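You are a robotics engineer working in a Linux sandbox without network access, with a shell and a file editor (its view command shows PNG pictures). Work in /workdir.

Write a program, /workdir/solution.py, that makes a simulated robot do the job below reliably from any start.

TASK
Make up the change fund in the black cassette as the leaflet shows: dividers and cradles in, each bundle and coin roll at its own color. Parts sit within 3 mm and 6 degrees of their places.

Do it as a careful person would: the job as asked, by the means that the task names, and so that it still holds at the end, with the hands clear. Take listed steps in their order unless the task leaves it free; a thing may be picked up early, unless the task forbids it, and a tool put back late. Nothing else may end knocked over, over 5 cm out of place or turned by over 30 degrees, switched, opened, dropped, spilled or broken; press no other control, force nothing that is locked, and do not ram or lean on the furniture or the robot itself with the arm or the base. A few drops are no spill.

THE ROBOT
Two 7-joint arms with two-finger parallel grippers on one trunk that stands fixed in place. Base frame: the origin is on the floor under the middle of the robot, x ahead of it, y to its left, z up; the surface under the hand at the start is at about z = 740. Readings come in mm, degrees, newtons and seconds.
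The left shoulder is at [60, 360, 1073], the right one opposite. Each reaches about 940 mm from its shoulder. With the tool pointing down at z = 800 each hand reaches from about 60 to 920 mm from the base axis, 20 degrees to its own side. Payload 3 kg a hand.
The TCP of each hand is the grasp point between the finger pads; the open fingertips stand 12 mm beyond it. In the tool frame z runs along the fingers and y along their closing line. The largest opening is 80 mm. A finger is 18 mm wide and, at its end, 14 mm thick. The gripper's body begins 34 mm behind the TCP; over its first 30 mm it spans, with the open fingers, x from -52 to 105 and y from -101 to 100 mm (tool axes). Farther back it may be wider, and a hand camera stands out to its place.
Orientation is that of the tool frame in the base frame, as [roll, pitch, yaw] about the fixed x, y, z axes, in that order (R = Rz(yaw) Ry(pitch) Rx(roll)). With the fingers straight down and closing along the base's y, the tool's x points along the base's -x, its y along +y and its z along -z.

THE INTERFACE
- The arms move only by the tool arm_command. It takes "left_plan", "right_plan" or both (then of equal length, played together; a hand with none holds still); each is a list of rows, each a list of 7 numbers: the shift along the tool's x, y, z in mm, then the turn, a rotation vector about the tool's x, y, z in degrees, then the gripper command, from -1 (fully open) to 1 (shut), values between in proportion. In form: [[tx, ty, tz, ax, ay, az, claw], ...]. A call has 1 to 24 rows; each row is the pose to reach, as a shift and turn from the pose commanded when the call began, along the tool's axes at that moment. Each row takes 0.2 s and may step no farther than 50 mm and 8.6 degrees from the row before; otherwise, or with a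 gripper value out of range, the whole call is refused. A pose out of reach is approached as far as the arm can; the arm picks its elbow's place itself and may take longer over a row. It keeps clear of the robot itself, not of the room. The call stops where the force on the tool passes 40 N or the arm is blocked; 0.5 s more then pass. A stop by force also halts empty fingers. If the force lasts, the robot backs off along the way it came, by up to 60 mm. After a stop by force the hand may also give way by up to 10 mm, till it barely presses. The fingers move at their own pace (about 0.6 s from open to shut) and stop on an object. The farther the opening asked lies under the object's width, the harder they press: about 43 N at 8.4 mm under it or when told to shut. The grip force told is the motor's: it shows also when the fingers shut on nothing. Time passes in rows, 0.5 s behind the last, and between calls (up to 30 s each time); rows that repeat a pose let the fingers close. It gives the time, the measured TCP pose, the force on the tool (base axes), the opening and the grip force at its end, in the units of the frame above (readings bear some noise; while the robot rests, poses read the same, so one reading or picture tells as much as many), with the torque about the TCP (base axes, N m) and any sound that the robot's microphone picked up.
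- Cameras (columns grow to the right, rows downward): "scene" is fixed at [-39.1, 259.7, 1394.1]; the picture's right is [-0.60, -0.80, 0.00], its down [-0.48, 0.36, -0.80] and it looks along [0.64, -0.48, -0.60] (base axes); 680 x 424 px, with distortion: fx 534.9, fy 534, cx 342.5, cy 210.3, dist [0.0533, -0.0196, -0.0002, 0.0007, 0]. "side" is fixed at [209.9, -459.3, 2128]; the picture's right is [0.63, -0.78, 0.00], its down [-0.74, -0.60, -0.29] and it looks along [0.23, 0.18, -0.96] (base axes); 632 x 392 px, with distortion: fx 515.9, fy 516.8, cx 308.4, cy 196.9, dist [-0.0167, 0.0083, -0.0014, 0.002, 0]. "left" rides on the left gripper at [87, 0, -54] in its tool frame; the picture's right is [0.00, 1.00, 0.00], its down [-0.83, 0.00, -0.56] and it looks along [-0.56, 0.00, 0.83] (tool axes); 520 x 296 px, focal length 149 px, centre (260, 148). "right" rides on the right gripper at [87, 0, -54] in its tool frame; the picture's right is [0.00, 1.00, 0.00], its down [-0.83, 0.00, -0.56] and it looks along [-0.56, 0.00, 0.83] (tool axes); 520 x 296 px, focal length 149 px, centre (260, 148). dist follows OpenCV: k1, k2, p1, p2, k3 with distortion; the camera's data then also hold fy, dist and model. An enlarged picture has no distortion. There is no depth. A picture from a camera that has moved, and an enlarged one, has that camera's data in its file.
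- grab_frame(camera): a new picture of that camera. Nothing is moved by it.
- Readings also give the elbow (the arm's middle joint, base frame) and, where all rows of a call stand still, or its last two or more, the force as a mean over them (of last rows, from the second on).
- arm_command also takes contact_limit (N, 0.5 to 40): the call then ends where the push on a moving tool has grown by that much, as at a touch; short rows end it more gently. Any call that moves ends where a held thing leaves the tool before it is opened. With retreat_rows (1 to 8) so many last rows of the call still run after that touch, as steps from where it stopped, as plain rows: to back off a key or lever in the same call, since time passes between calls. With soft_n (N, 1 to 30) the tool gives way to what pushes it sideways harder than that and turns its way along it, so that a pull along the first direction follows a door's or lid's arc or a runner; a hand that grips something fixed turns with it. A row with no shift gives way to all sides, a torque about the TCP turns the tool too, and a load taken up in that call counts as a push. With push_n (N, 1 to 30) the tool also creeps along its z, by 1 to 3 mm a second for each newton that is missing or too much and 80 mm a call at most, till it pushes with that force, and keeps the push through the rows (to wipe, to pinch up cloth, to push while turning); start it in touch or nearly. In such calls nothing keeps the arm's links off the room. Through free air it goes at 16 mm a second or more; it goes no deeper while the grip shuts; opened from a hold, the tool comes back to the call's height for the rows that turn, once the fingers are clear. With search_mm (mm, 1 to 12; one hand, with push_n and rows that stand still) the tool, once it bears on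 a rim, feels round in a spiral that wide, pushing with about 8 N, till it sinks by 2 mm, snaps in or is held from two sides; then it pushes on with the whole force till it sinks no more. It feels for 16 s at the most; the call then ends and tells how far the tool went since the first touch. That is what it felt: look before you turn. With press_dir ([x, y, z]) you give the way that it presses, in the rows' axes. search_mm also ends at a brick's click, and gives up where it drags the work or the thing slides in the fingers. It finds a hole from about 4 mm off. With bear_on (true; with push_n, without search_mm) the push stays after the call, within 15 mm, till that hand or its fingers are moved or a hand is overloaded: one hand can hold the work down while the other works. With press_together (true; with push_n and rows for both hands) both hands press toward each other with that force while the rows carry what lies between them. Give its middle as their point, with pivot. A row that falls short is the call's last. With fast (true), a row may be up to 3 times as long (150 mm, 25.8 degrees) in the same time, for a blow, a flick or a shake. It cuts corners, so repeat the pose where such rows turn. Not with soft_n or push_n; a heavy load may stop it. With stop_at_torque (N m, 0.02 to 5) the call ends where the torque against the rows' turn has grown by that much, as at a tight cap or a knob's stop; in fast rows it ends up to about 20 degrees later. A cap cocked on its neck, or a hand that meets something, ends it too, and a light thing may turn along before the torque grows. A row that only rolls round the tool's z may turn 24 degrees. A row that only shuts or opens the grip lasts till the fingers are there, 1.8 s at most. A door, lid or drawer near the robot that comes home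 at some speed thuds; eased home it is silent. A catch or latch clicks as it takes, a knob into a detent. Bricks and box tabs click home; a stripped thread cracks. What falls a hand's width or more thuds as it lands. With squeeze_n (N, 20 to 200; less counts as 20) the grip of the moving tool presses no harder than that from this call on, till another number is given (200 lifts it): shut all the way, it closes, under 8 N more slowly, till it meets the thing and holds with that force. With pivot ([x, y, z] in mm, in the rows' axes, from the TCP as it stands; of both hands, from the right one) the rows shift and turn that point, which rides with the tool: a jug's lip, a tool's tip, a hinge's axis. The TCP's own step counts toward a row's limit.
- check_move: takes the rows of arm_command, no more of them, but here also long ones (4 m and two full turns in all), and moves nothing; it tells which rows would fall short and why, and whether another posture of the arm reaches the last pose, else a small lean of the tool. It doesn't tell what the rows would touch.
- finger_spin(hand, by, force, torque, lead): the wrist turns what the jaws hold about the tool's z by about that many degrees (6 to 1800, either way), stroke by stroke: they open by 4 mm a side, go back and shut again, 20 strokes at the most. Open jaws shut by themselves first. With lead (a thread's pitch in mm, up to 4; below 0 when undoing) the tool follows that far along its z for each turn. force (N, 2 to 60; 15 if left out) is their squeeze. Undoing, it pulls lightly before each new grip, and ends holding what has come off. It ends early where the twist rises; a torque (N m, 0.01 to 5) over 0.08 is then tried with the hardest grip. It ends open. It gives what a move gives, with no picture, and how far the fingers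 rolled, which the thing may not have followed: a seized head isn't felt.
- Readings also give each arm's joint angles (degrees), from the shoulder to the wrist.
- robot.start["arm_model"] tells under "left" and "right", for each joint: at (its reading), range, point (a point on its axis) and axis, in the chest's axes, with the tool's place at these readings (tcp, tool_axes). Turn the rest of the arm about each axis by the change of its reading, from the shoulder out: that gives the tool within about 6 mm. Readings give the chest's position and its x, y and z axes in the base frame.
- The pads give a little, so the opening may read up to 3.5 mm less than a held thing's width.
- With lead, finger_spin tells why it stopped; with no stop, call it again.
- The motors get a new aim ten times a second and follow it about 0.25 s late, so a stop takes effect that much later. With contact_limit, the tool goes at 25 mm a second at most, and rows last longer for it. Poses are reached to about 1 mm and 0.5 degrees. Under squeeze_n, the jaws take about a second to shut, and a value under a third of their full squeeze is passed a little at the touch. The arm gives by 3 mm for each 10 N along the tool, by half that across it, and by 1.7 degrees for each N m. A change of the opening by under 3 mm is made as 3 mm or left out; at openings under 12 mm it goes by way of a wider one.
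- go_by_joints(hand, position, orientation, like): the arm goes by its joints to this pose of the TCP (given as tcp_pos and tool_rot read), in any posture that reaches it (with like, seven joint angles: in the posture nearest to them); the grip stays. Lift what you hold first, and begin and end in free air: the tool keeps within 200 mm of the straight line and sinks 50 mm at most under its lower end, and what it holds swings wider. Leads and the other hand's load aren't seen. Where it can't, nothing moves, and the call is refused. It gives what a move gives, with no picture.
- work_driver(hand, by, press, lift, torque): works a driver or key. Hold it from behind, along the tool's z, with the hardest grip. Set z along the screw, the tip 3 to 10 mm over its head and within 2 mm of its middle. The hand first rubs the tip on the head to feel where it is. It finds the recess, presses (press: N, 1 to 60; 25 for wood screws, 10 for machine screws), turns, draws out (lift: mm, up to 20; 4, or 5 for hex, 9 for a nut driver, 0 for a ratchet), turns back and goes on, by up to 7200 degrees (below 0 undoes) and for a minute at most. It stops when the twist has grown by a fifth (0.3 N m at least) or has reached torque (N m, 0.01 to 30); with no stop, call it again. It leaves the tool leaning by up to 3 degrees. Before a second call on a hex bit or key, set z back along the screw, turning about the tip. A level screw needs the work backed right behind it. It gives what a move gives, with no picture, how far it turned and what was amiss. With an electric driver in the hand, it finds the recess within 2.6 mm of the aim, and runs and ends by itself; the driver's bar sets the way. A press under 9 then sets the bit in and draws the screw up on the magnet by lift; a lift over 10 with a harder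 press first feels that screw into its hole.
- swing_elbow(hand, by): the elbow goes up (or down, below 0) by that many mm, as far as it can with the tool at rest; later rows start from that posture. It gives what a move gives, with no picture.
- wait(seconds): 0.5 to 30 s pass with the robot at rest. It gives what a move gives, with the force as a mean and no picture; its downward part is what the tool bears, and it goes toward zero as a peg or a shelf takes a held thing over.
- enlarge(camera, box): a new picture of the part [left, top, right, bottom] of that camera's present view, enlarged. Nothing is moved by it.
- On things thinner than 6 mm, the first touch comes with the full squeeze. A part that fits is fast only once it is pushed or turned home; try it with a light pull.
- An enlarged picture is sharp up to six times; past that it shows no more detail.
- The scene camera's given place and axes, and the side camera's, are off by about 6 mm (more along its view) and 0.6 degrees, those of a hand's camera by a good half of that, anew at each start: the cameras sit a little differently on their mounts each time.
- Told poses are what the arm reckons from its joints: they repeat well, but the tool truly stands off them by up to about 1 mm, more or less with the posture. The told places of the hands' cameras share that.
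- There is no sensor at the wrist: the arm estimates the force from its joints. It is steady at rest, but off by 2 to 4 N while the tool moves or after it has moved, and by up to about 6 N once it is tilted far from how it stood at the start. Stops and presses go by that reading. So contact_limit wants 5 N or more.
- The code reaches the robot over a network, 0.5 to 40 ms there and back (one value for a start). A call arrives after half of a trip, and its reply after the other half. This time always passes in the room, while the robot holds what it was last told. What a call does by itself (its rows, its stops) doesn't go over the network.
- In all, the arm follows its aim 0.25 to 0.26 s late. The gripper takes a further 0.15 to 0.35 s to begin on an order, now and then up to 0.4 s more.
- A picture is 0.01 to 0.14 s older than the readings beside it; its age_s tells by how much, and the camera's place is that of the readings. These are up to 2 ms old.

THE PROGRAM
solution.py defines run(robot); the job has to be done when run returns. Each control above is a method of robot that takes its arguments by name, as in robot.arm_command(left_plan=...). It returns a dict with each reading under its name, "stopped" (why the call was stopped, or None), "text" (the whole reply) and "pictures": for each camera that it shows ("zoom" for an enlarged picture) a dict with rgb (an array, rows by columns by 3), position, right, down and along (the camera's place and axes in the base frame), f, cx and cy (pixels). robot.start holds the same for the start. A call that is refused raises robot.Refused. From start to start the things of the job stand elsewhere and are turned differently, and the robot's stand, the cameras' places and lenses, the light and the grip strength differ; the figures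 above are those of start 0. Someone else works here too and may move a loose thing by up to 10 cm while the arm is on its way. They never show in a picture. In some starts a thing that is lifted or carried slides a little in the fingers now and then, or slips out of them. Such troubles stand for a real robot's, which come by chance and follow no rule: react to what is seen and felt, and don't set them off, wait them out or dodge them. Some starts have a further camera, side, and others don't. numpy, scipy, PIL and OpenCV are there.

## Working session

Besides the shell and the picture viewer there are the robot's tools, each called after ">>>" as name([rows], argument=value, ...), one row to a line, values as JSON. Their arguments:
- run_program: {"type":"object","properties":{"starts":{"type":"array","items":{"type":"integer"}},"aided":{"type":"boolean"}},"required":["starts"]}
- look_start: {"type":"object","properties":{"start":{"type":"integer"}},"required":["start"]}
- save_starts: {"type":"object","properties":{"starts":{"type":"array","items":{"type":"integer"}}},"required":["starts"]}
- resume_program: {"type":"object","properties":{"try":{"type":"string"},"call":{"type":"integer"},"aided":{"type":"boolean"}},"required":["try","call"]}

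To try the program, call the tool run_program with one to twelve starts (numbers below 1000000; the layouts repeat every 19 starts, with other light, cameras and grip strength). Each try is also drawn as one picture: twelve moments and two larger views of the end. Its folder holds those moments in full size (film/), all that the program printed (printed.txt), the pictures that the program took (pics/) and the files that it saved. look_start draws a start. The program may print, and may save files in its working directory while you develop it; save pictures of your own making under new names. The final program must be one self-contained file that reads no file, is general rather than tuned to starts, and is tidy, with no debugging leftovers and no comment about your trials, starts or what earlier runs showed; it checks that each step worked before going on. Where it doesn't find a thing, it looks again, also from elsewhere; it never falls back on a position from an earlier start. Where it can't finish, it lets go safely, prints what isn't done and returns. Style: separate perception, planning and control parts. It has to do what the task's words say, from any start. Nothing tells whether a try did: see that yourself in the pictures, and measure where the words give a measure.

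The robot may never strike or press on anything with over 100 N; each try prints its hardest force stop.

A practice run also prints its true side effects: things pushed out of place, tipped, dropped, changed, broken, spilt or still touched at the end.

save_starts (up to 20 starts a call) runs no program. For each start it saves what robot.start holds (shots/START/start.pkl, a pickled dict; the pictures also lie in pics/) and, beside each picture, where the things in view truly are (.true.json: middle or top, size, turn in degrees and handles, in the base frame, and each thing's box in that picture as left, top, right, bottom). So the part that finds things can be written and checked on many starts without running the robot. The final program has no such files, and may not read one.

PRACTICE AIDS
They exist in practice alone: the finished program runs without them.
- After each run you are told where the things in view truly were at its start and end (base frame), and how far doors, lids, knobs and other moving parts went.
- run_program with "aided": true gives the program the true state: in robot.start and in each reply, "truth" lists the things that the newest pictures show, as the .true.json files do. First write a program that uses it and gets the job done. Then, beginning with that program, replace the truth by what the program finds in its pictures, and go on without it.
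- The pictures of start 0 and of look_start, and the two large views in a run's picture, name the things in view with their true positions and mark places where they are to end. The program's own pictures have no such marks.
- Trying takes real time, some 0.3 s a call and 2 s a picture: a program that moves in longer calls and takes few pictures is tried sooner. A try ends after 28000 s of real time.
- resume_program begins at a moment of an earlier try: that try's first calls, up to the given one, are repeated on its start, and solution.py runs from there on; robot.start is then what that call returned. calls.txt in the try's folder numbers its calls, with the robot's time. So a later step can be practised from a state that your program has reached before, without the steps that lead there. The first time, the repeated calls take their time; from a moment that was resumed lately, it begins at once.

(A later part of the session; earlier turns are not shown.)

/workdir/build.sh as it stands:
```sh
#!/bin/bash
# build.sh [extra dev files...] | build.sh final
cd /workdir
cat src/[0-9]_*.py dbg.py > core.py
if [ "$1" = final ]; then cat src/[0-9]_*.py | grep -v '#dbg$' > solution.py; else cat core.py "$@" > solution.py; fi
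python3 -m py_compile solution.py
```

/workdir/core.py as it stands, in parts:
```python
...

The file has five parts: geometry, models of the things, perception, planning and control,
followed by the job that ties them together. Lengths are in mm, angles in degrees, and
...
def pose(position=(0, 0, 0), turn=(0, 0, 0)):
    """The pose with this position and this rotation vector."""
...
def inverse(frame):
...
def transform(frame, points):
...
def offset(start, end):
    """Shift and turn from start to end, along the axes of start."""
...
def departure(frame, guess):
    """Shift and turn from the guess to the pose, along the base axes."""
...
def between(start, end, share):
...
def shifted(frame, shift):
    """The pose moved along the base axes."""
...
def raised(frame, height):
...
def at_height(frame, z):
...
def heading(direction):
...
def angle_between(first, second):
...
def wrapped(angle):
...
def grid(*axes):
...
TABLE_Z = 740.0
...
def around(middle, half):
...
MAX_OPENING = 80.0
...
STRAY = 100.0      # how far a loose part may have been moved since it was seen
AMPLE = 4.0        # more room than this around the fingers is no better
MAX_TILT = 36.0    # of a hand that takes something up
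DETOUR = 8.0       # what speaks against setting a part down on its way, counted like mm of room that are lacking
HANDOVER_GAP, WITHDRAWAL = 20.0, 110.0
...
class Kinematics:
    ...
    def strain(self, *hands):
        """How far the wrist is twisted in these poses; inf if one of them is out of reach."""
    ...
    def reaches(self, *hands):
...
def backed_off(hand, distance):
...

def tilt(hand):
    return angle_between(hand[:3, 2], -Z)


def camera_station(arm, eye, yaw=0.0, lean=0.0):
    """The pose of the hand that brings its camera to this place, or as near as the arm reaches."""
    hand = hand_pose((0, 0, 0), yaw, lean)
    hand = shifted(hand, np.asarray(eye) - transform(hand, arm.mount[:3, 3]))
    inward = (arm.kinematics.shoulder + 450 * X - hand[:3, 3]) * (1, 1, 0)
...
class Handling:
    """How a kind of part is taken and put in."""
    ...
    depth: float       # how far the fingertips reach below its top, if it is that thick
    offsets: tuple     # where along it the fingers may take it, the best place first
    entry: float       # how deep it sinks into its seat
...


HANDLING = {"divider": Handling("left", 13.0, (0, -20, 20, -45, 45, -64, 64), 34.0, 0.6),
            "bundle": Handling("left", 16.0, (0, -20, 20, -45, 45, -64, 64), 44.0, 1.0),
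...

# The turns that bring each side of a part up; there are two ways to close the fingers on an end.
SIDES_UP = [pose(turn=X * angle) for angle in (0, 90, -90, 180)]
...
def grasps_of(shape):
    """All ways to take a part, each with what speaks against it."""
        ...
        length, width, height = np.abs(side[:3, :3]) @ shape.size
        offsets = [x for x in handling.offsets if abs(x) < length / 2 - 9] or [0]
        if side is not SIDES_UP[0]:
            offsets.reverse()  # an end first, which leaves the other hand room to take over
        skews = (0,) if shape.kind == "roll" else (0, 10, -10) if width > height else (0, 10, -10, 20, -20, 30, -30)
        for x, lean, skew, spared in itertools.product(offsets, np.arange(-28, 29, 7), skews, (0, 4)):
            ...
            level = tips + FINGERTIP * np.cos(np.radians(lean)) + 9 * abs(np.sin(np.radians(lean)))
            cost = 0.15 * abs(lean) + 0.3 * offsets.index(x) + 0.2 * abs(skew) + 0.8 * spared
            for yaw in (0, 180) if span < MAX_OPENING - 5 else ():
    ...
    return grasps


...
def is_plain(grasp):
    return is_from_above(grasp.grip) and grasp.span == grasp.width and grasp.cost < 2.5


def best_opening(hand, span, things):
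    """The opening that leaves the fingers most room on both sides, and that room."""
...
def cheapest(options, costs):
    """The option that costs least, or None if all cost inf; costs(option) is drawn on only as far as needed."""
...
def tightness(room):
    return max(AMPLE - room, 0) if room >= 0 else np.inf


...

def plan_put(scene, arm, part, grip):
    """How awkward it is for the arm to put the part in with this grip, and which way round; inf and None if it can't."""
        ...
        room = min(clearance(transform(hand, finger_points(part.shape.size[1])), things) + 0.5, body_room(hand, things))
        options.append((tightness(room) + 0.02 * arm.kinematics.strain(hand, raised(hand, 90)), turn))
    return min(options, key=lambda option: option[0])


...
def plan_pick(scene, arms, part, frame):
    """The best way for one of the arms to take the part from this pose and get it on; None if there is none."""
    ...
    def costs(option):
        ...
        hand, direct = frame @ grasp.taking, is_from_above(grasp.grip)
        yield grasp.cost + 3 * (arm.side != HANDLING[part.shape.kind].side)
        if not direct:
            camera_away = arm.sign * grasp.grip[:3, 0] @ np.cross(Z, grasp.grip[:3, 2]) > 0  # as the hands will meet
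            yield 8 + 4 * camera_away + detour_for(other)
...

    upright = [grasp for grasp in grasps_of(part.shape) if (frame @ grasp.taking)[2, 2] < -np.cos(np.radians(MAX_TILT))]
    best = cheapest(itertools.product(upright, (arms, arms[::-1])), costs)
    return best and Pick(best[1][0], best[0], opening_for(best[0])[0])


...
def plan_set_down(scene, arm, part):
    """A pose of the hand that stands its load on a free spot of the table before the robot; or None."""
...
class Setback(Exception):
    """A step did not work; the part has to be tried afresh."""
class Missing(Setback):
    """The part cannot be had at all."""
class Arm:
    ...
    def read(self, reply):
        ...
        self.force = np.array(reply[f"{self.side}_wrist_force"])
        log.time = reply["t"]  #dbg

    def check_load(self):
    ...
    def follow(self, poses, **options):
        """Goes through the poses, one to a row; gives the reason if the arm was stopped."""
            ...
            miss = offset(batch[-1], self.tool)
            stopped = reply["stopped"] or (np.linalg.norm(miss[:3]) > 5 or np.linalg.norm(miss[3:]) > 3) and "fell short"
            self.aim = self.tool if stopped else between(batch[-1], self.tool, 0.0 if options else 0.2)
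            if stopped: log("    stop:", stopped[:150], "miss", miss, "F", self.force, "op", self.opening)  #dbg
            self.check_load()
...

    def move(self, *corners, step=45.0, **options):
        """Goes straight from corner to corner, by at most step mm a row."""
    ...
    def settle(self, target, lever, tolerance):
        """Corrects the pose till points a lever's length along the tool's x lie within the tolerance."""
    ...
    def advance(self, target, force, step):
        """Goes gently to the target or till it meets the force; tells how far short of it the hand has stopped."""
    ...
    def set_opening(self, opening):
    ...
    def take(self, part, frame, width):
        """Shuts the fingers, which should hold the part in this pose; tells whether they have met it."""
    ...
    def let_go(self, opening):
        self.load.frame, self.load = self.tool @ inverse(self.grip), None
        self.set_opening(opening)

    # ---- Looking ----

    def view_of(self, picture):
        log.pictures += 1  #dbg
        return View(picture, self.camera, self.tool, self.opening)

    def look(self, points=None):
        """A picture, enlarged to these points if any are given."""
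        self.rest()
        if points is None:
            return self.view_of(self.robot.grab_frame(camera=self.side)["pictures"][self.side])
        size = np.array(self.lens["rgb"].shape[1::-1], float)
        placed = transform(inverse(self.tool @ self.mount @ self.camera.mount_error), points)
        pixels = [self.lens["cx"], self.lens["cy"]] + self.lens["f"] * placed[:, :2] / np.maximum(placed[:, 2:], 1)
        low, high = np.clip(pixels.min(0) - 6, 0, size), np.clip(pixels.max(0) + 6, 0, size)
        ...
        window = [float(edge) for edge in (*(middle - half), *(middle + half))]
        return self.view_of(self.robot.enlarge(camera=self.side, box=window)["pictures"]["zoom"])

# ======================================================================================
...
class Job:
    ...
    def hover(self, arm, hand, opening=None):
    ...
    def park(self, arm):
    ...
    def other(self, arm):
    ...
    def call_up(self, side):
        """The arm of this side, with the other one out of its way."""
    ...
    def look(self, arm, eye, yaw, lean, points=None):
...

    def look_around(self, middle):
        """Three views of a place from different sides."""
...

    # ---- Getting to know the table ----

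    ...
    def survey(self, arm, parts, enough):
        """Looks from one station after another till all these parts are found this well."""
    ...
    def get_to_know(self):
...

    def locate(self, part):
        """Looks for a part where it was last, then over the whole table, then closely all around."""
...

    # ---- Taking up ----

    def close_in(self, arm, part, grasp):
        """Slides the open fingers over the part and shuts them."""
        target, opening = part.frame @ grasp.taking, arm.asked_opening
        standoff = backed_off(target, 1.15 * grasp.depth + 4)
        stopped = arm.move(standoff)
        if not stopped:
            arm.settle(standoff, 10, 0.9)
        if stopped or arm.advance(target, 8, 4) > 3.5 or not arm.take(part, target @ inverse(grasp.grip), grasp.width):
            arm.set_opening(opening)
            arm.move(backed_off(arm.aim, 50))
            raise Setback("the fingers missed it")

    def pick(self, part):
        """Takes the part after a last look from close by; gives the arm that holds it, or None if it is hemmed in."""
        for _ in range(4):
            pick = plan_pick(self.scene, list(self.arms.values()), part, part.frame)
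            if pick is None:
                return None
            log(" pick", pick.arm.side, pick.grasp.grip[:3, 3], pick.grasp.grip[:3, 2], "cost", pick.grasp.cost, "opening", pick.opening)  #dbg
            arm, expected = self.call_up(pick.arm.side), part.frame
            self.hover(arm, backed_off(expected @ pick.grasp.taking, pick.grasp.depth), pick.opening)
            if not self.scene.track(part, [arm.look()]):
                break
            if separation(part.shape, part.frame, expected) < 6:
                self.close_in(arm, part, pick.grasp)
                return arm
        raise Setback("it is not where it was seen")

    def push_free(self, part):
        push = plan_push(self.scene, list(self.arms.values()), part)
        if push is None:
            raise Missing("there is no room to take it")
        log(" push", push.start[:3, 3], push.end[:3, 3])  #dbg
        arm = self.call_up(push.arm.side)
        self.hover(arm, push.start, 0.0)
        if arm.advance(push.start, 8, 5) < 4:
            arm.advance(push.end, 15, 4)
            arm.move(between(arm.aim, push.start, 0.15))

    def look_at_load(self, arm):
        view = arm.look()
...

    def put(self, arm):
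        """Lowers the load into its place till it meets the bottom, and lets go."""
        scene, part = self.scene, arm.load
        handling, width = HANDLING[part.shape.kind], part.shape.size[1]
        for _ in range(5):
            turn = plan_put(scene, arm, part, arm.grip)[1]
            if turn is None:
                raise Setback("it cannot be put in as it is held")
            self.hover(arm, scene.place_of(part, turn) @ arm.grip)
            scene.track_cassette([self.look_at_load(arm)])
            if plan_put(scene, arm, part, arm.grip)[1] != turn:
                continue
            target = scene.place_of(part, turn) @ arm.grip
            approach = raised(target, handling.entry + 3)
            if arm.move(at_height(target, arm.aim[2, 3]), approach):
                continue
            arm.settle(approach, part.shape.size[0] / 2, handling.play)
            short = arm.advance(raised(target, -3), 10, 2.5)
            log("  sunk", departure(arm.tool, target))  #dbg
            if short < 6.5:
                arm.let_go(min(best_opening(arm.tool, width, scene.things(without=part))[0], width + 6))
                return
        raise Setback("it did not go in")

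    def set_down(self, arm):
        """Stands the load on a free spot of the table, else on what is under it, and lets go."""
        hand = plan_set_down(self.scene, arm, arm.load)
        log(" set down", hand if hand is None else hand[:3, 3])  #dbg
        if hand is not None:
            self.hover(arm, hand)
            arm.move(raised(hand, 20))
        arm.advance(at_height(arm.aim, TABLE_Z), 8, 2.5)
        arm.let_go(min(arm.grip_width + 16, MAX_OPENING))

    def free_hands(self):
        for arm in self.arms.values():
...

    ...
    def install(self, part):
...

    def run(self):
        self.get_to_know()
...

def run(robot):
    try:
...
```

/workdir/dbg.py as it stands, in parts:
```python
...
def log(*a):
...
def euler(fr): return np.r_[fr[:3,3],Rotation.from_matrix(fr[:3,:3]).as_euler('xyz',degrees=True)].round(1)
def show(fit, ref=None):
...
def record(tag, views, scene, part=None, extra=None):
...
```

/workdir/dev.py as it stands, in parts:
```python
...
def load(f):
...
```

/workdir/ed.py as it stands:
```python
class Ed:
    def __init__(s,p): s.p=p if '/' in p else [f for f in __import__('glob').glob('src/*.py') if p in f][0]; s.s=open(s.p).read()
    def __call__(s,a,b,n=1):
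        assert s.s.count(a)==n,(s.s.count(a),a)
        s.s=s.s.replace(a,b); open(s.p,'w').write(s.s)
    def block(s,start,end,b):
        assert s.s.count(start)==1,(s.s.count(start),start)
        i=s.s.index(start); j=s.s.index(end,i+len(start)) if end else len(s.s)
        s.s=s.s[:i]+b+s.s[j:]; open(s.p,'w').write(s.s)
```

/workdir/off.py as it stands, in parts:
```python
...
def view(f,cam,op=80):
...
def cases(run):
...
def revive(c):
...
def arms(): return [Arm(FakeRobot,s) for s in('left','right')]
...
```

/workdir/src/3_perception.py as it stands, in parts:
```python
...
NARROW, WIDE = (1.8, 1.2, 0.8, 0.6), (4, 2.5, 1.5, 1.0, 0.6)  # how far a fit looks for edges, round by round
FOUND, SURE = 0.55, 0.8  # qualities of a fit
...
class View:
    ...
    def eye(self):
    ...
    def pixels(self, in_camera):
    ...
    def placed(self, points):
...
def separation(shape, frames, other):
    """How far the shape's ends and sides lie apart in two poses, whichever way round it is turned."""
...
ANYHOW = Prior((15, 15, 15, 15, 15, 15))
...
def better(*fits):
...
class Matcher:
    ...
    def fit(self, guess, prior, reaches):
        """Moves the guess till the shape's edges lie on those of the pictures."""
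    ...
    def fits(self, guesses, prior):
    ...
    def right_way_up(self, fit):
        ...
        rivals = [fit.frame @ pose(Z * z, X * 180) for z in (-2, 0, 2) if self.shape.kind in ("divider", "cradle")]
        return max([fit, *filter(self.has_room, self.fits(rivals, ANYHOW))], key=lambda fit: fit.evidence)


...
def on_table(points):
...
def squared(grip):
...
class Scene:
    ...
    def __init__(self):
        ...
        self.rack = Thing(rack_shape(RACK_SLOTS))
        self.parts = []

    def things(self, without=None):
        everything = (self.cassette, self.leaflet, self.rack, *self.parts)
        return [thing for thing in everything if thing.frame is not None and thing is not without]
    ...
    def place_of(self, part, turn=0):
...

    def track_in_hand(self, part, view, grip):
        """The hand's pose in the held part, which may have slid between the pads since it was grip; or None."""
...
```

```bash
cd /workdir; python3 - <<'E'
from ed import Ed
r=Ed('planning')
r('''AMPLE = 4.0        # more room than this around the fingers is no better
''','''AMPLE = 4.0        # more room than this around the fingers is no better
BRUSH = 1.0        # by how much they may lack room, if there is no better way
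''')
r("    offsets: tuple     # where along it the fingers may take it, the best place first","    offsets: dict      # where along it the fingers may take it, with what speaks against each place")
r.block('HANDLING = {"divider"','# The turns that bring','''LONG_OFFSETS = {0: 0, 20: 2, 45: 5, 64: 8}  # a long part that is held off its middle sags
HANDLING = {"divider": Handling("left", 13.0, LONG_OFFSETS, 34.0, 0.6),
            "bundle": Handling("left", 16.0, LONG_OFFSETS, 44.0, 1.0),
            "cradle": Handling("right", 14.0, {27: 0, 35: 1}, 10.0, 0.8),
            "roll": Handling("right", 25.0, {0: 0, 4: 0.5, 22: 7}, 11.5, 0.7)}

''')
r('''        offsets = [x for x in handling.offsets if abs(x) < length / 2 - 9] or [0]
        if side is not SIDES_UP[0]:
            offsets.reverse()  # an end first, which leaves the other hand room to take over
''','''        offsets = {sense * x: cost for x, cost in handling.offsets.items() for sense in (1, -1) if x < length / 2 - 9}
        offsets = offsets or {0: 0}
        if side is not SIDES_UP[0]:  # an end is best, as it leaves the other hand room to take over
            offsets = {x: 0.03 * (max(offsets) - abs(x)) for x in offsets}
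''')
r("cost = 0.15 * abs(lean) + 0.3 * offsets.index(x) + 0.2 * abs(skew) + 0.8 * spared","cost = 0.1 * abs(lean) + offsets[x] + 0.2 * abs(skew) + 0.6 * spared")
r("grasp.span == grasp.width and grasp.cost < 2.5","grasp.span == grasp.width and grasp.cost < 3")
r("    return max(AMPLE - room, 0) if room >= 0 else np.inf","    return max(AMPLE - room, 0) ** 2 / AMPLE if room >= -BRUSH else np.inf")
r('''def plan_put(scene, arm, part, grip):''','''def plan_put(scene, arm, part, grip, last_turn=None):''')
r('''        options.append((tightness(room) + 0.02 * arm.kinematics.strain(hand, raised(hand, 90)), turn))
''','''        strain = arm.kinematics.strain(hand, raised(hand, 90))
        options.append((tightness(room) + 0.02 * strain + 3 * (last_turn not in (None, turn)), turn))
''')
r('''        yield grasp.cost + 3 * (arm.side != HANDLING[part.shape.kind].side)
''','''        yield grasp.cost + 3 * (arm.side != HANDLING[part.shape.kind].side)
        yield 5 * sum(is_alike(hand, miss) for miss in scene.misses)
''')
r('''    upright = [grasp for grasp in grasps_of(part.shape) if (frame @ grasp.taking)[2, 2] < -np.cos(np.radians(MAX_TILT))]
    best = cheapest(itertools.product(upright, (arms, arms[::-1])), costs)
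''','''    def suits(grasp):
        """A skewed grasp is only for righting a part that leans; it would jam one that stands in a slot."""
        limit = MAX_TILT if grasp.span == grasp.width else min(tilt(frame @ grasp.grip) - 5, MAX_TILT)
        return tilt(frame @ grasp.taking) < limit

    best = cheapest(itertools.product(filter(suits, grasps_of(part.shape)), (arms, arms[::-1])), costs)
''')
r('''def tilt(hand):
    return angle_between(hand[:3, 2], -Z)
''','''def tilt(hand):
    return np.degrees(np.arccos(np.clip(-hand[2, 2], -1, 1)))


def is_alike(hand, other):
    """Whether the fingers come to nearly the same place in these two poses."""
    return np.linalg.norm((hand - other)[:3, 3] * (1, 1, 3)) < 10 and abs(hand[:3, 1] @ other[:3, 1]) > 0.99
''')

r=Ed('perception')
r('''        self.parts = []

''','''        self.parts = []
        self.misses = []  # poses of a hand in which it did not get hold of a part

''')
r('''    def track_in_hand(self''','''    def examine(self, part, views):
        """Checks a new find by close views, which also tell its top from its bottom."""
        record("examine", views, self, part)  #dbg
        if self.track(part, views, ANYHOW):
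            matcher = self.matcher(views, part)
            part.frame = matcher.right_way_up(matcher.fit(part.frame, ANYHOW, NARROW)).frame
            log("  examined", part, euler(part.frame))  #dbg
        else:
            part.frame = None

    def track_in_hand(self''')
r('''        return max([fit, *filter(self.has_room, self.fits(rivals, ANYHOW))], key=lambda fit: fit.evidence)
''','''        fits = [fit, *filter(self.has_room, self.fits(rivals, ANYHOW))]
        log("  way up", [round(fit.evidence) for fit in fits])  #dbg
        return max(fits, key=lambda fit: fit.evidence)
''')

r=Ed('control')
r('''            stopped = reply["stopped"] or (np.linalg.norm(miss[:3]) > 5 or np.linalg.norm(miss[3:]) > 3) and "fell short"
            self.aim = self.tool if stopped else between(batch[-1], self.tool, 0.0 if options else 0.2)
''','''            astray = max(np.linalg.norm(miss[:3]), 2 * np.linalg.norm(miss[3:]))
            stopped = reply["stopped"] or ("it fell short" if astray > 15 else None)
            drift = 0.0 if options else 0.2 if astray < 4 else 1.0  # in touch, the arm gives; in the open, it does not
            self.aim = self.tool if stopped else between(batch[-1], self.tool, drift)
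            if astray > 4 and not stopped: log("    astray", miss, "F", self.force)  #dbg
''')
r('''        self.load.frame, self.load = self.tool @ inverse(self.grip), None
        self.set_opening(opening)
''','''        self.load.frame, self.load = self.tool @ inverse(self.grip), None
        self.follow([self.tool])
        self.set_opening(opening)
''')
r('''        log.time = reply["t"]  #dbg
''','''        log.reply(reply)  #dbg
''')
r('''        log.pictures += 1  #dbg
''','''        log.pictures += 1  #dbg
''')
r('''        if points is None:
            return self.view_of(self.robot.grab_frame(camera=self.side)["pictures"][self.side])
''','''        if points is None:
            reply = self.robot.grab_frame(camera=self.side)
            log.reply(reply)  #dbg
            return self.view_of(reply["pictures"][self.side])
''')
r('''        return self.view_of(self.robot.enlarge(camera=self.side, box=window)["pictures"]["zoom"])
''','''        reply = self.robot.enlarge(camera=self.side, box=window)
        log.reply(reply)  #dbg
        return self.view_of(reply["pictures"]["zoom"])

''')

r=Ed('job')
r.block("    def look_around(self","    # ---- Getting to know",'''    def look_around(self, middle, areas=None):
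        """Views of a place from three sides, enlarged to each of these sets of points or to its surroundings."""
        arm = self.call_up("left" if middle[1] > -40 else "right")
        spot, ahead = np.append(middle[:2], TABLE_Z + 30), heading(middle - arm.kinematics.shoulder)
        areas = areas or [spot + grid((-110, 110), (-110, 110), (0,))]
        eyes = {yaw: transform(pose(spot, Z * yaw), (-95, 0, 195)) for yaw in ahead + np.array([-65, 0, 65])}
        return [self.look(arm, eye, yaw, -8, area) for yaw, eye in eyes.items() for area in areas]

''')
r.block("    def locate(self","    # ---- Taking up",'''    def examine(self, part):
        """Checks a find, if there is one, from close by; a divider is looked at end by end."""
        if part.frame is not None:
            areas = [part.corners]
            if part.shape.kind == "divider":
                areas = [(part.corners + 2 * transform(part.frame, X * x)) / 3 for x in (-75, 75)]
            self.scene.examine(part, self.look_around(part.position, areas))

    def locate(self, part):
        """Looks for a part where it was last, then over the whole table, then closely all around."""
        usual = self.arms[HANDLING[part.shape.kind].side]
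        last = self.scene.cassette.position + 250 * usual.sign * Y if part.lost_at is None else part.lost_at

        def look_at(spot):
            self.scene.review(self.look_around(spot), spot, part)

        def look_over_table(arm):
            self.survey(self.call_up(arm.side), [part], SURE)

        spots = np.array([transform(pose(last, Z * angle), 220 * X) for angle in range(0, 360, 60)])
        searches = [(look_at, last), (look_over_table, usual), (look_over_table, self.other(usual))]
        for search, where in searches + [(look_at, spot) for spot in spots[on_table(spots)]]:
            search(where)
            self.examine(part)
            if part.frame is not None:
                return
        raise Missing("it was not found")

''')
r.block("    def close_in(self","    def push_free(",'''    def close_in(self, arm, part, grasp):
        """Slides the open fingers over the part and shuts them."""
        target, opening = part.frame @ grasp.taking, arm.asked_opening
        standoff = backed_off(target, 1.15 * grasp.depth + 4)
        stopped = arm.move(standoff)
        if not stopped:
            arm.settle(standoff, 10, 0.9)
        if stopped or arm.advance(target, 8, 4) > 3.5 or not arm.take(part, target @ inverse(grasp.grip), grasp.width):
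            self.scene.misses.append(target)
            arm.set_opening(opening)
            arm.move(backed_off(arm.aim, 50))
            raise Setback("the fingers missed it")

    def lift_off(self, arm, opening):
        """Raises the load gently, and puts it back if it is caught in something."""
        start = arm.aim
        if arm.advance(raised(start, 20), 9, 5) > 5:
            self.scene.misses.append(start)
            arm.advance(start, 15, 5)
            arm.let_go(opening)
            raise Setback("it is caught")

    def pick(self, part):
        """Takes the part after a last look from close by; gives the arm that holds it, or None if it is hemmed in."""
        for _ in range(4):
            pick = plan_pick(self.scene, list(self.arms.values()), part, part.frame)
            if pick is None:
                return None
            log(" pick", pick.arm.side, pick.grasp.grip[:3, 3], pick.grasp.grip[:3, 2], "cost", pick.grasp.cost, "opening", pick.opening)  #dbg
            arm, expected = self.call_up(pick.arm.side), part.frame
            above = backed_off(expected @ pick.grasp.taking, pick.grasp.depth)
            central = shifted(above, (part.position - (expected @ pick.grasp.taking)[:3, 3]) * (1, 1, 0))
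            aside = np.linalg.norm(central - above) > 40 and arm.kinematics.reaches(raised(central, 50))
            self.hover(arm, central if aside else above, pick.opening)
            if not self.scene.track(part, [arm.look()]):
                break
            if separation(part.shape, part.frame, expected) < 6:
                if aside:
                    self.hover(arm, above)
                self.close_in(arm, part, pick.grasp)
                self.lift_off(arm, pick.opening)
                return arm
        raise Setback("it is not where it was seen")

''')
r.block("    def put(self, arm):","    def free_hands(",'''    def put(self, arm):
        """Lowers the load into its place till it meets the bottom, and lets go."""
        scene, part, turn = self.scene, arm.load, None
        handling, width = HANDLING[part.shape.kind], part.shape.size[1]
        for along in (0, 0, 0, 1.5, -1.5, 3, -3):  # later tries feel for the seat a little to either end
            turn = plan_put(scene, arm, part, arm.grip, turn)[1]
            if turn is None:
                raise Setback("it cannot be put in as it is held")
            self.hover(arm, scene.place_of(part, turn) @ arm.grip)
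            scene.track_cassette([self.look_at_load(arm)])
            if plan_put(scene, arm, part, arm.grip, turn)[1] != turn:
                continue
            target = scene.place_of(part, turn) @ pose(X * along) @ arm.grip
            approach = raised(target, handling.entry + 3)
            if arm.move(at_height(target, arm.aim[2, 3]), approach, step=20):
                continue
            arm.settle(approach, part.shape.size[0] / 2, handling.play)
            short = arm.advance(raised(target, -3), 10, 2.5) - 3
            log("  sunk", departure(arm.tool, target))  #dbg
            if short < 1 + 0.25 * handling.entry:
                arm.let_go(min(best_opening(arm.tool, width, scene.things(without=part))[0], width + 6))
                return
        raise Setback("it did not go in")

    def set_down(self, arm):
        """Stands the load on a free spot of the table, else on what is under it, and lets go."""
        hand = plan_set_down(self.scene, arm, arm.load)
        log(" set down", hand if hand is None else hand[:3, 3])  #dbg
        if hand is not None:
            self.hover(arm, hand)
        arm.advance(at_height(arm.aim, TABLE_Z), 8, 2.5)
        arm.let_go(min(arm.grip_width + 16, MAX_OPENING))

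''')
r.block("    def run(self):","def run(robot)",'''    def is_due(self, part):
        """Whether the part is still out and what it rests on or between is in."""
        kind, color = {"roll": ("cradle", part.shape.color), "bundle": ("divider", None)}.get(part.shape.kind, (0, 0))
        needed = [other for other in self.scene.parts if (other.shape.kind, other.shape.color) == (kind, color)]
        return not part.seated and all(other.seated for other in needed)

    def run(self):
        self.get_to_know()
        for _, group in itertools.groupby(self.scene.parts, lambda part: part.shape.kind):
            for part in 2 * list(group):  # one that was hemmed in may be free once the others are in
                if self.is_due(part):
                    self.install(part)
        views = self.look_around(self.scene.cassette.position)
        self.scene.track_cassette(views)
        for part in self.scene.parts:
            if part.seated:
                self.scene.track(part, views, ANYHOW)
                log("FINAL", part, self.scene.misplacement(part, part.frame))  #dbg
            else:
                print(f"Not done: the {part}.")
        for arm in self.arms.values():
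            self.park(arm)


''')
E
cat >> dbg.py <<'E'
log.truth = []
def _reply(reply):
    log.time = reply.get("t", log.time)
    truth = reply.get("truth")
    if truth:
        log.truth = truth if isinstance(truth, list) else truth.get("things", truth)
        if not hasattr(log, "said"): log.said = True; log("TRUTHFORMAT", str(truth)[:300])
log.reply = _reply
NAMES = {"red roll": "penny", "blue roll": "nickel", "green roll": "dime", "orange roll": "quarter", "divider": "bill divider", "blue bundle": "one dollar",
         "red bundle": "five dollar", "yellow bundle": "ten dollar", "purple bundle": "twenty dollar"}
def true(part, fit):
    """the fit against the truth"""
    if not log.truth or fit is None: return ""
    frame = getattr(fit, "frame", fit)
    key = NAMES.get(str(part), f"{part.shape.color} coin cradle")
    ts = [t for t in log.truth if isinstance(t, dict) and t.get("name", "").startswith(key)]
    if not ts: return "T?"
    t = min(ts, key=lambda t: np.linalg.norm(frame[:3, 3] - t["centre"]))
    return f"ERR {(frame[:3, 3] - t['centre']).round(1)} yaw {wrapped(2 * (heading(frame[:3, 0]) - t.get('yaw', 0))) / 2:.0f} tilt {t.get('tilt')}"
E
python3 - <<'E'
from ed import Ed
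r=Ed('perception')
r('show(better(*fits)))  #dbg','show(better(*fits)), true(part, better(*fits)))  #dbg')
r('log("  track", part, show(fit, part.frame))','log("  track", part, show(fit, part.frame), true(part, fit))')
r('log("  explored", part, show(fit))','log("  explored", part, show(fit), true(part, fit))')
r('euler(part.frame))  #dbg','euler(part.frame), true(part, part.frame))  #dbg')
r('''        log("  in hand", show(fit), offset(np.eye(4), inverse(view.tool) @ fit.frame @ squared(grip)))  #dbg
''','')
r('''            log("  slid", show(fit), offset(np.eye(4), inverse(view.tool) @ fit.frame @ squared(grip)))  #dbg
''','''        log("  in hand", round(fit.quality, 2), offset(np.eye(4), inverse(view.tool) @ fit.frame @ squared(grip)).round(1), true(part, fit))  #dbg
''')
r=Ed('./dbg.py')
r("_pickle.dump(dict(tag=tag, t=log.time,","_pickle.dump(dict(tag=tag, t=log.time, truth=log.truth,")
E
./build.sh; cat > t3.py <<'E'
from off import *
# rolls: seated versus empty cradle
for run in ('013_start0','013_start8','013_start15'):
  for c in cases(run):
    if c['tag']=='track' and len(c['views'])==1:
        V,sc,p=revive(c); log.time=c['t']
        if p.shape.kind in('roll','cradle') and sc.misplacement(p,p.frame)[0]<3:
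            r=[q for q in sc.parts if q.shape.kind=='roll' and q.shape.color==p.shape.color][0]
            r.frame=sc.place_of(r); print(p.shape.kind,end=''); sc.track(r,V)
E
python3 t3.py | cut -c1-120
```

```text
cradle 619.3   track orange roll q=0.09 s=0.09 c=0.90 e=-75 [ 3.1 -2.6 -0.2 -0.   0.   5.9] 
cradle 643.2   track orange roll q=0.19 s=0.21 c=0.70 e=-46 [-13.2  -0.7   0.1  -0.   -0.5  -2.7] 
cradle 743.4   track orange roll q=0.56 s=0.56 c=1.00 e=23 [-8.7 -0.1  2.2  0.   1.1  0.2] 
cradle 766.0   track green roll q=0.49 s=0.49 c=0.94 e=7 [ 0.1  0.3  2.6  0.  -0.1 -0.1] 
cradle 785.9   track blue roll q=0.56 s=0.56 c=0.93 e=25 [-7.5 -0.2  3.6  0.3  2.5 -0.4] 
cradle 807.6   track red roll q=0.53 s=0.53 c=0.85 e=18 [ 4.3  0.3  2.7 -0.   2.   0.5] 
roll 838.1   track orange roll q=0.65 s=0.65 c=0.81 e=39 [-1.6 -0.6  1.4  0.1  0.1  0.8] 
roll 880.4   track green roll q=0.91 s=0.91 c=0.95 e=84 [ 1.1  1.4 -0.2  0.   0.5 -0.3] 
roll 924.0   track blue roll q=0.97 s=0.97 c=1.00 e=112 [ 0.1 -0.3  0.6  0.   0.7 -0.1] 
roll 966.7   track red roll q=0.88 s=0.88 c=1.00 e=90 [ 0.2  0.4 -0.1  0.1  0.6  0.1] 
cradle 267.4   track orange roll q=0.48 s=0.48 c=1.00 e=6 [-4.3  0.2  1.1  0.1 -0.3  0. ] 
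cradle 289.8   track green roll q=0.36 s=0.36 c=1.00 e=-15 [ 6.1  0.8 -0.3 -0.   0.1 -0.2] 
cradle 308.3   track blue roll q=0.45 s=0.45 c=0.93 e=0 [-0.6  0.1  2.4 -0.3  1.3 -0.3] 
roll 361.0   track orange roll q=0.91 s=0.91 c=1.00 e=92 [-0.1  1.2  0.4  0.1  0.6  0.6] 
roll 458.3   track green roll q=0.73 s=0.73 c=0.90 e=53 [ 1.4 -0.2 -0.4  0.   1.4 -0.2] 
roll 500.7   track blue roll q=0.92 s=0.92 c=0.95 e=101 [ 0.1 -0.5  0.9 -0.   0.4 -0.1] 
cradle 160.2   track orange roll q=0.52 s=0.52 c=0.93 e=15 [-8.3  0.5  2.2  0.2 -0.4 -0.1] 
cradle 182.6   track green roll q=0.50 s=0.50 c=1.00 e=9 [-8.4  0.7  0.6 -0.   0.2 -1.3] 
cradle 202.0   track blue roll q=0.56 s=0.56 c=1.00 e=25 [-8.3  0.2  3.4  0.3  3.1  0.3] 
cradle 223.6   track red roll q=0.48 s=0.49 c=0.77 e=9 [ 8.8  0.4  2.9 -0.  -0.1 -0.2] 
roll 288.8   track orange roll q=0.97 s=0.97 c=1.00 e=106 [0.5 0.5 0.3 0.1 0.8 0.3] 
roll 465.8   track green roll q=0.86 s=0.86 c=0.85 e=82 [ 0.4  0.2  0.7 -0.   0.1 -0. ] 
roll 859.0   track red roll q=0.84 s=0.84 c=1.00 e=83 [0.  0.5 0.4 0.1 0.7 0.2] 
```

```bash
cd /workdir; python3 - <<'E'
from ed import Ed
r=Ed('job')
r("            if not self.scene.track(part, [arm.look()]):","            if not self.scene.track(part, [arm.look(part.corners, 15)]):")
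r('''        view = arm.look()
        grip = self.scene.track_in_hand(arm.load, view, arm.grip)
        arm.grip = arm.grip if grip is None else grip
        arm.load.frame = arm.tool @ inverse(arm.grip)
        return view
''','''        view = arm.look(transform(arm.aim @ inverse(arm.grip), arm.load.shape.corners), 8)
        grip = self.scene.track_in_hand(arm.load, view, arm.grip)
        arm.grip = arm.grip if grip is None else grip
        arm.load.frame = arm.tool @ inverse(arm.grip)
''')
r('''            scene.track_cassette([self.look_at_load(arm)])
''','''            scene.track_cassette([arm.look()])
            self.look_at_load(arm)
''')
r('''        views = [arm.look()]
        self.scene.track_cassette(views)
        if not (self.scene.track(part, views) and self.scene.is_in_place(part, part.frame)):''','''        self.scene.track_cassette([arm.look()])
        if not (self.scene.track(part, [arm.look(part.corners, 8)]) and self.scene.is_in_place(part, part.frame)):''')
r=Ed('control')
r('''    def look(self, points=None):
        """A picture, enlarged to these points if any are given."""''','''    def look(self, points=None, margin=0.0):
        """A picture, enlarged to these points and so many mm around them if any are given."""''')
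r('''        low, high = np.clip(pixels.min(0) - 6, 0, size), np.clip(pixels.max(0) + 6, 0, size)
''','''        border = 6 + self.lens["f"] * margin / np.maximum(placed[:, 2:], 1)
        low, high = np.clip((pixels - border).min(0), 0, size), np.clip((pixels + border).max(0), 0, size)
''')
E
./build.sh
```

```text
(no output)
```

>>> run_program(starts=[0,3,8,15,5,6], aided=true)

```text
start 0: the program ran to its end; ended at 740 s after 543 calls; force stops 0; side effects: none; picture: runs/014_start0/film.png
truly, at the start (base frame, mm): bill divider middle [545.0, -38.0, 767.0], turned -1.0 degrees; bill divider middle [546.0, 0.0, 767.0], turned -1.0 degrees; bill divider middle [547.0, 38.0, 767.0], turned -1.0 degrees; one dollar bundle middle [548.0, 114.0, 778.0], turned -1.0 degrees; five dollar bundle middle [549.0, 190.0, 778.0], turned -1.0 degrees; ten dollar bundle middle [547.0, 76.0, 778.0], turned -1.0 degrees; twenty dollar bundle middle [549.0, 152.0, 778.0], turned -1.0 degrees; red coin cradle middle [618.0, -580.0, 753.0], turned -143.0 degrees; penny roll middle [721.0, -491.0, 755.0], turned -86.0 degrees; blue coin cradle middle [609.0, -454.0, 753.0], turned -108.0 degrees; nickel roll middle [728.0, -594.0, 756.0], turned -86.0 degrees; green coin cradle middle [455.0, -642.0, 753.0], turned 141.0 degrees; dime roll middle [717.0, -440.0, 754.0], turned -86.0 degrees; orange coin cradle middle [398.0, -407.0, 753.0], turned -88.0 degrees; quarter roll middle [724.0, -542.0, 757.0], turned -86.0 degrees; bill rack middle [547.0, 76.0, 750.0], turned -1.0 degrees
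truly, at the end (base frame, mm): bill divider middle [626.0, -155.0, 770.0], turned 0.0 degrees; bill divider middle [625.0, -125.0, 770.0], turned 0.0 degrees; bill divider middle [626.0, -184.0, 770.0], turned 0.0 degrees; one dollar bundle middle [625.0, -111.0, 781.0], turned 0.0 degrees; five dollar bundle middle [625.0, -141.0, 781.0], turned 0.0 degrees; ten dollar bundle middle [625.0, -170.0, 781.0], turned 0.0 degrees; twenty dollar bundle middle [625.0, -198.0, 781.0], turned 0.0 degrees; red coin cradle middle [577.0, -256.0, 765.0], turned -90.0 degrees; penny roll middle [578.0, -256.0, 776.0], turned -90.0 degrees; blue coin cradle middle [577.0, -325.0, 765.0], turned -90.0 degrees; nickel roll middle [578.0, -324.0, 777.0], turned -90.0 degrees; green coin cradle middle [674.0, -256.0, 765.0], turned 90.0 degrees; dime roll middle [674.0, -256.0, 775.0], turned -90.0 degrees; orange coin cradle middle [674.0, -324.0, 765.0], turned -90.0 degrees; quarter roll middle [675.0, -324.0, 778.0], turned -90.0 degrees; coin roll rest middle [722.0, -515.0, 744.0], turned -86.0 degrees

start 3: the program ran to its end; ended at 534 s after 425 calls; force stops 0; side effects: none; picture: runs/014_start3/film.png
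truly, at the start (base frame, mm): bill divider middle [683.0, 107.0, 767.0], turned 26.0 degrees; bill divider middle [666.0, 141.0, 767.0], turned 26.0 degrees; bill divider middle [649.0, 175.0, 767.0], turned 26.0 degrees; one dollar bundle middle [615.0, 243.0, 778.0], turned 26.0 degrees; five dollar bundle middle [582.0, 311.0, 778.0], turned 26.0 degrees; ten dollar bundle middle [632.0, 209.0, 778.0], turned 26.0 degrees; twenty dollar bundle middle [599.0, 277.0, 778.0], turned 26.0 degrees; red coin cradle middle [592.0, -392.0, 753.0], turned -83.0 degrees; penny roll middle [705.0, -374.0, 755.0], turned -83.0 degrees; blue coin cradle middle [427.0, -190.0, 753.0], turned 91.0 degrees; nickel roll middle [717.0, -477.0, 756.0], turned -83.0 degrees; green coin cradle middle [502.0, -567.0, 753.0], turned -34.0 degrees; dime roll middle [699.0, -323.0, 754.0], turned -83.0 degrees; orange coin cradle middle [421.0, -423.0, 753.0], turned 6.0 degrees; quarter roll middle [711.0, -425.0, 757.0], turned -83.0 degrees; change fund cassette middle [625.0, -130.0, 761.0], turned -90.0 degrees
truly, at the end (base frame, mm): bill divider middle [626.0, -84.0, 770.0], turned 0.0 degrees; bill divider middle [625.0, -55.0, 770.0], turned 0.0 degrees; bill divider middle [625.0, -26.0, 770.0], turned 0.0 degrees; one dollar bundle middle [625.0, -11.0, 781.0], turned 0.0 degrees; five dollar bundle middle [625.0, -40.0, 781.0], turned 0.0 degrees; ten dollar bundle middle [626.0, -69.0, 781.0], turned 0.0 degrees; twenty dollar bundle middle [625.0, -97.0, 781.0], turned 0.0 degrees; red coin cradle middle [577.0, -156.0, 765.0], turned -90.0 degrees; penny roll middle [578.0, -156.0, 776.0], turned -90.0 degrees; blue coin cradle middle [577.0, -225.0, 765.0],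 turned 90.0 degrees; nickel roll middle [578.0, -224.0, 777.0], turned -90.0 degrees; green coin cradle middle [674.0, -156.0, 765.0], turned -90.0 degrees; dime roll middle [674.0, -155.0, 775.0], turned -90.0 degrees; orange coin cradle middle [674.0, -225.0, 765.0], turned 90.0 degrees; quarter roll middle [674.0, -224.0, 778.0], turned -90.0 degrees; coin roll rest middle [708.0, -401.0, 744.0], turned -83.0 degrees
The orange cradle: it is not where it was seen.

start 8: the program ran to its end; ended at 531 s after 408 calls; force stops 0; side effects: none; picture: runs/014_start8/film.png
truly, at the start (base frame, mm): bill divider middle [611.0, -3.0, 767.0], turned 4.0 degrees; bill divider middle [609.0, 35.0, 767.0], turned 4.0 degrees; bill divider middle [606.0, 73.0, 767.0], turned 4.0 degrees; one dollar bundle middle [601.0, 149.0, 778.0], turned 4.0 degrees; five dollar bundle middle [596.0, 225.0, 778.0], turned 4.0 degrees; ten dollar bundle middle [604.0, 111.0, 778.0], turned 4.0 degrees; twenty dollar bundle middle [599.0, 187.0, 778.0], turned 4.0 degrees; red coin cradle middle [591.0, -565.0, 753.0], turned 126.0 degrees; penny roll middle [818.0, -471.0, 755.0], turned -84.0 degrees; blue coin cradle middle [535.0, -294.0, 753.0], turned -62.0 degrees; nickel roll middle [829.0, -574.0, 756.0], turned -84.0 degrees; green coin cradle middle [625.0, -683.0, 753.0], turned -148.0 degrees; dime roll middle [813.0, -420.0, 754.0], turned -84.0 degrees; orange coin cradle middle [668.0, -411.0, 753.0], turned -163.0 degrees; quarter roll middle [824.0, -522.0, 757.0], turned -84.0 degrees; bill rack middle [604.0, 111.0, 750.0], turned 4.0 degrees
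truly, at the end (base frame, mm): bill divider middle [726.0, -105.0, 770.0], turned 0.0 degrees; bill divider middle [725.0, -76.0, 770.0], turned 0.0 degrees; bill divider middle [726.0, -133.0, 770.0], turned 0.0 degrees; one dollar bundle middle [724.0, -61.0, 781.0], turned 0.0 degrees; five dollar bundle middle [725.0, -91.0, 781.0], turned 0.0 degrees; ten dollar bundle middle [725.0, -119.0, 781.0], turned 0.0 degrees; twenty dollar bundle middle [726.0, -148.0, 781.0], turned 0.0 degrees; red coin cradle middle [677.0, -206.0, 765.0], turned 90.0 degrees; penny roll middle [678.0, -207.0, 776.0], turned -90.0 degrees; blue coin cradle middle [677.0, -274.0, 765.0], turned -90.0 degrees; nickel roll middle [678.0, -274.0, 777.0], turned -90.0 degrees; green coin cradle middle [774.0, -206.0, 765.0], turned -90.0 degrees; dime roll middle [775.0, -206.0, 775.0], turned -90.0 degrees; orange coin cradle middle [774.0, -274.0, 765.0], turned -90.0 degrees; quarter roll middle [774.0, -274.0, 778.0], turned -90.0 degrees

start 15: the program ran to its end; ended at 584 s after 439 calls; force stops 0; side effects: none; picture: runs/014_start15/film.png
truly, at the start (base frame, mm): bill divider middle [744.0, 9.0, 767.0], turned 18.0 degrees; bill divider middle [732.0, 45.0, 767.0], turned 18.0 degrees; bill divider middle [720.0, 81.0, 767.0], turned 18.0 degrees; one dollar bundle middle [697.0, 153.0, 778.0], turned 18.0 degrees; five dollar bundle middle [674.0, 226.0, 778.0], turned 18.0 degrees; ten dollar bundle middle [709.0, 117.0, 778.0], turned 18.0 degrees; twenty dollar bundle middle [685.0, 190.0, 778.0], turned 18.0 degrees; red coin cradle middle [750.0, -567.0, 753.0], turned -90.0 degrees; penny roll middle [874.0, -469.0, 755.0],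 turned -80.0 degrees; blue coin cradle middle [601.0, -395.0, 753.0], turned 132.0 degrees; nickel roll middle [892.0, -571.0, 756.0], turned -80.0 degrees; green coin cradle middle [689.0, -662.0, 753.0], turned -66.0 degrees; dime roll middle [866.0, -418.0, 754.0], turned -80.0 degrees; orange coin cradle middle [729.0, -432.0, 753.0], turned -84.0 degrees; quarter roll middle [883.0, -519.0, 757.0], turned -80.0 degrees; bill rack middle [709.0, 117.0, 750.0], turned 18.0 degrees
truly, at the end (base frame, mm): bill divider middle [776.0, -126.0, 770.0], turned 0.0 degrees; bill divider middle [776.0, -184.0, 770.0], turned 0.0 degrees; bill divider middle [776.0, -154.0, 770.0], turned 0.0 degrees; one dollar bundle middle [777.0, -112.0, 781.0], turned 0.0 degrees; five dollar bundle middle [775.0, -140.0, 781.0], turned 0.0 degrees; ten dollar bundle middle [775.0, -169.0, 781.0], turned 0.0 degrees; twenty dollar bundle middle [774.0, -197.0, 781.0], turned 0.0 degrees; red coin cradle middle [727.0, -257.0, 765.0], turned -90.0 degrees; penny roll middle [728.0, -256.0, 776.0], turned -90.0 degrees; blue coin cradle middle [727.0, -325.0, 765.0], turned 90.0 degrees; nickel roll middle [728.0, -325.0, 777.0], turned -90.0 degrees; green coin cradle middle [824.0, -256.0, 765.0], turned -90.0 degrees; dime roll middle [825.0, -255.0, 775.0], turned -90.0 degrees; orange coin cradle middle [824.0, -325.0, 765.0], turned -90.0 degrees; quarter roll middle [825.0, -324.0, 778.0], turned -91.0 degrees
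The blue cradle: it slipped out of the fingers.
The blue roll: it cannot be put in as it is held.

start 5: the program ran to its end; ended at 571 s after 447 calls; force stops 0; side effects: none; picture: runs/014_start5/film.png
truly, at the start (base frame, mm): bill divider middle [709.0, -4.0, 767.0], turned 13.0 degrees; bill divider middle [700.0, 33.0, 767.0], turned 13.0 degrees; bill divider middle [692.0, 70.0, 767.0], turned 13.0 degrees; one dollar bundle middle [674.0, 144.0, 778.0], turned 13.0 degrees; five dollar bundle middle [657.0, 218.0, 778.0], turned 13.0 degrees; ten dollar bundle middle [683.0, 107.0, 778.0], turned 13.0 degrees; twenty dollar bundle middle [665.0, 181.0, 778.0], turned 13.0 degrees; red coin cradle middle [520.0, -603.0, 753.0], turned -98.0 degrees; penny roll middle [740.0, -525.0, 755.0], turned -83.0 degrees; blue coin cradle middle [432.0, -296.0, 753.0], turned -106.0 degrees; nickel roll middle [753.0, -628.0, 756.0], turned -83.0 degrees; green coin cradle middle [548.0, -737.0, 753.0], turned 113.0 degrees; dime roll middle [734.0, -474.0, 754.0], turned -83.0 degrees; orange coin cradle middle [589.0, -524.0, 753.0], turned -92.0 degrees; quarter roll middle [747.0, -576.0, 757.0], turned -83.0 degrees; bill rack middle [683.0, 107.0, 750.0], turned 13.0 degrees
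truly, at the end (base frame, mm): bill divider middle [625.0, -126.0, 770.0], turned 0.0 degrees; bill divider middle [625.0, -184.0, 770.0], turned -180.0 degrees; bill divider middle [625.0, -155.0, 770.0], turned 0.0 degrees; one dollar bundle middle [626.0, -111.0, 781.0], turned 0.0 degrees; five dollar bundle middle [625.0, -140.0, 781.0], turned 0.0 degrees; ten dollar bundle middle [625.0, -169.0, 781.0], turned 0.0 degrees; twenty dollar bundle middle [626.0, -198.0, 781.0], turned 0.0 degrees; red coin cradle middle [577.0, -257.0, 765.0], turned -90.0 degrees; penny roll middle [578.0, -257.0, 776.0], turned -90.0 degrees; blue coin cradle middle [577.0, -325.0, 765.0], turned -90.0 degrees; nickel roll middle [578.0, -324.0, 777.0], turned -90.0 degrees; green coin cradle middle [674.0, -256.0, 765.0], turned 90.0 degrees; dime roll middle [675.0, -255.0, 775.0], turned -90.0 degrees; orange coin cradle middle [674.0, -324.0, 765.0], turned -90.0 degrees; quarter roll middle [675.0, -323.0, 778.0], turned -90.0 degrees; coin roll rest middle [744.0, -551.0, 744.0], turned -83.0 degrees
The green cradle: it slipped out of the fingers.

start 6: the program ran to its end; ended at 530 s after 422 calls; force stops 0; side effects: none; picture: runs/014_start6/film.png
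truly, at the start (base frame, mm): bill divider middle [748.0, 121.0, 767.0], turned 17.0 degrees; bill divider middle [737.0, 157.0, 767.0], turned 17.0 degrees; bill divider middle [726.0, 194.0, 767.0], turned 17.0 degrees; one dollar bundle middle [703.0, 266.0, 778.0], turned 17.0 degrees; five dollar bundle middle [680.0, 339.0, 778.0], turned 17.0 degrees; ten dollar bundle middle [714.0, 230.0, 778.0], turned 17.0 degrees; twenty dollar bundle middle [692.0, 303.0, 778.0], turned 17.0 degrees; red coin cradle middle [567.0, -354.0, 753.0], turned -79.0 degrees; penny roll middle [825.0, -340.0, 755.0], turned -90.0 degrees; blue coin cradle middle [677.0, -280.0, 753.0], turned -92.0 degrees; nickel roll middle [825.0, -444.0, 756.0], turned -90.0 degrees; green coin cradle middle [627.0, -486.0, 753.0], turned -150.0 degrees; dime roll middle [825.0, -288.0, 754.0], turned -90.0 degrees; orange coin cradle middle [689.0, -353.0, 753.0], turned -84.0 degrees; quarter roll middle [825.0, -391.0, 757.0], turned -90.0 degrees; bill rack middle [714.0, 230.0, 750.0], turned 17.0 degrees
truly, at the end (base frame, mm): bill divider middle [726.0, -34.0, 770.0], turned 0.0 degrees; bill divider middle [726.0, 24.0, 770.0], turned 0.0 degrees; bill divider middle [726.0, -5.0, 770.0], turned 0.0 degrees; one dollar bundle middle [726.0, 39.0, 781.0], turned 0.0 degrees; five dollar bundle middle [725.0, 10.0, 781.0], turned 0.0 degrees; ten dollar bundle middle [725.0, -19.0, 781.0], turned 0.0 degrees; twenty dollar bundle middle [725.0, -48.0, 781.0], turned 0.0 degrees; red coin cradle middle [677.0, -107.0, 765.0], turned -90.0 degrees; penny roll middle [678.0, -106.0, 776.0], turned -90.0 degrees; blue coin cradle middle [677.0, -175.0, 765.0], turned -90.0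 degrees; nickel roll middle [678.0, -175.0, 777.0], turned -90.0 degrees; green coin cradle middle [774.0, -107.0, 765.0], turned -90.0 degrees; dime roll middle [775.0, -106.0, 775.0], turned -90.0 degrees; orange coin cradle middle [774.0, -175.0, 765.0], turned -90.0 degrees; quarter roll middle [775.0, -174.0, 778.0], turned -90.0 degrees
```

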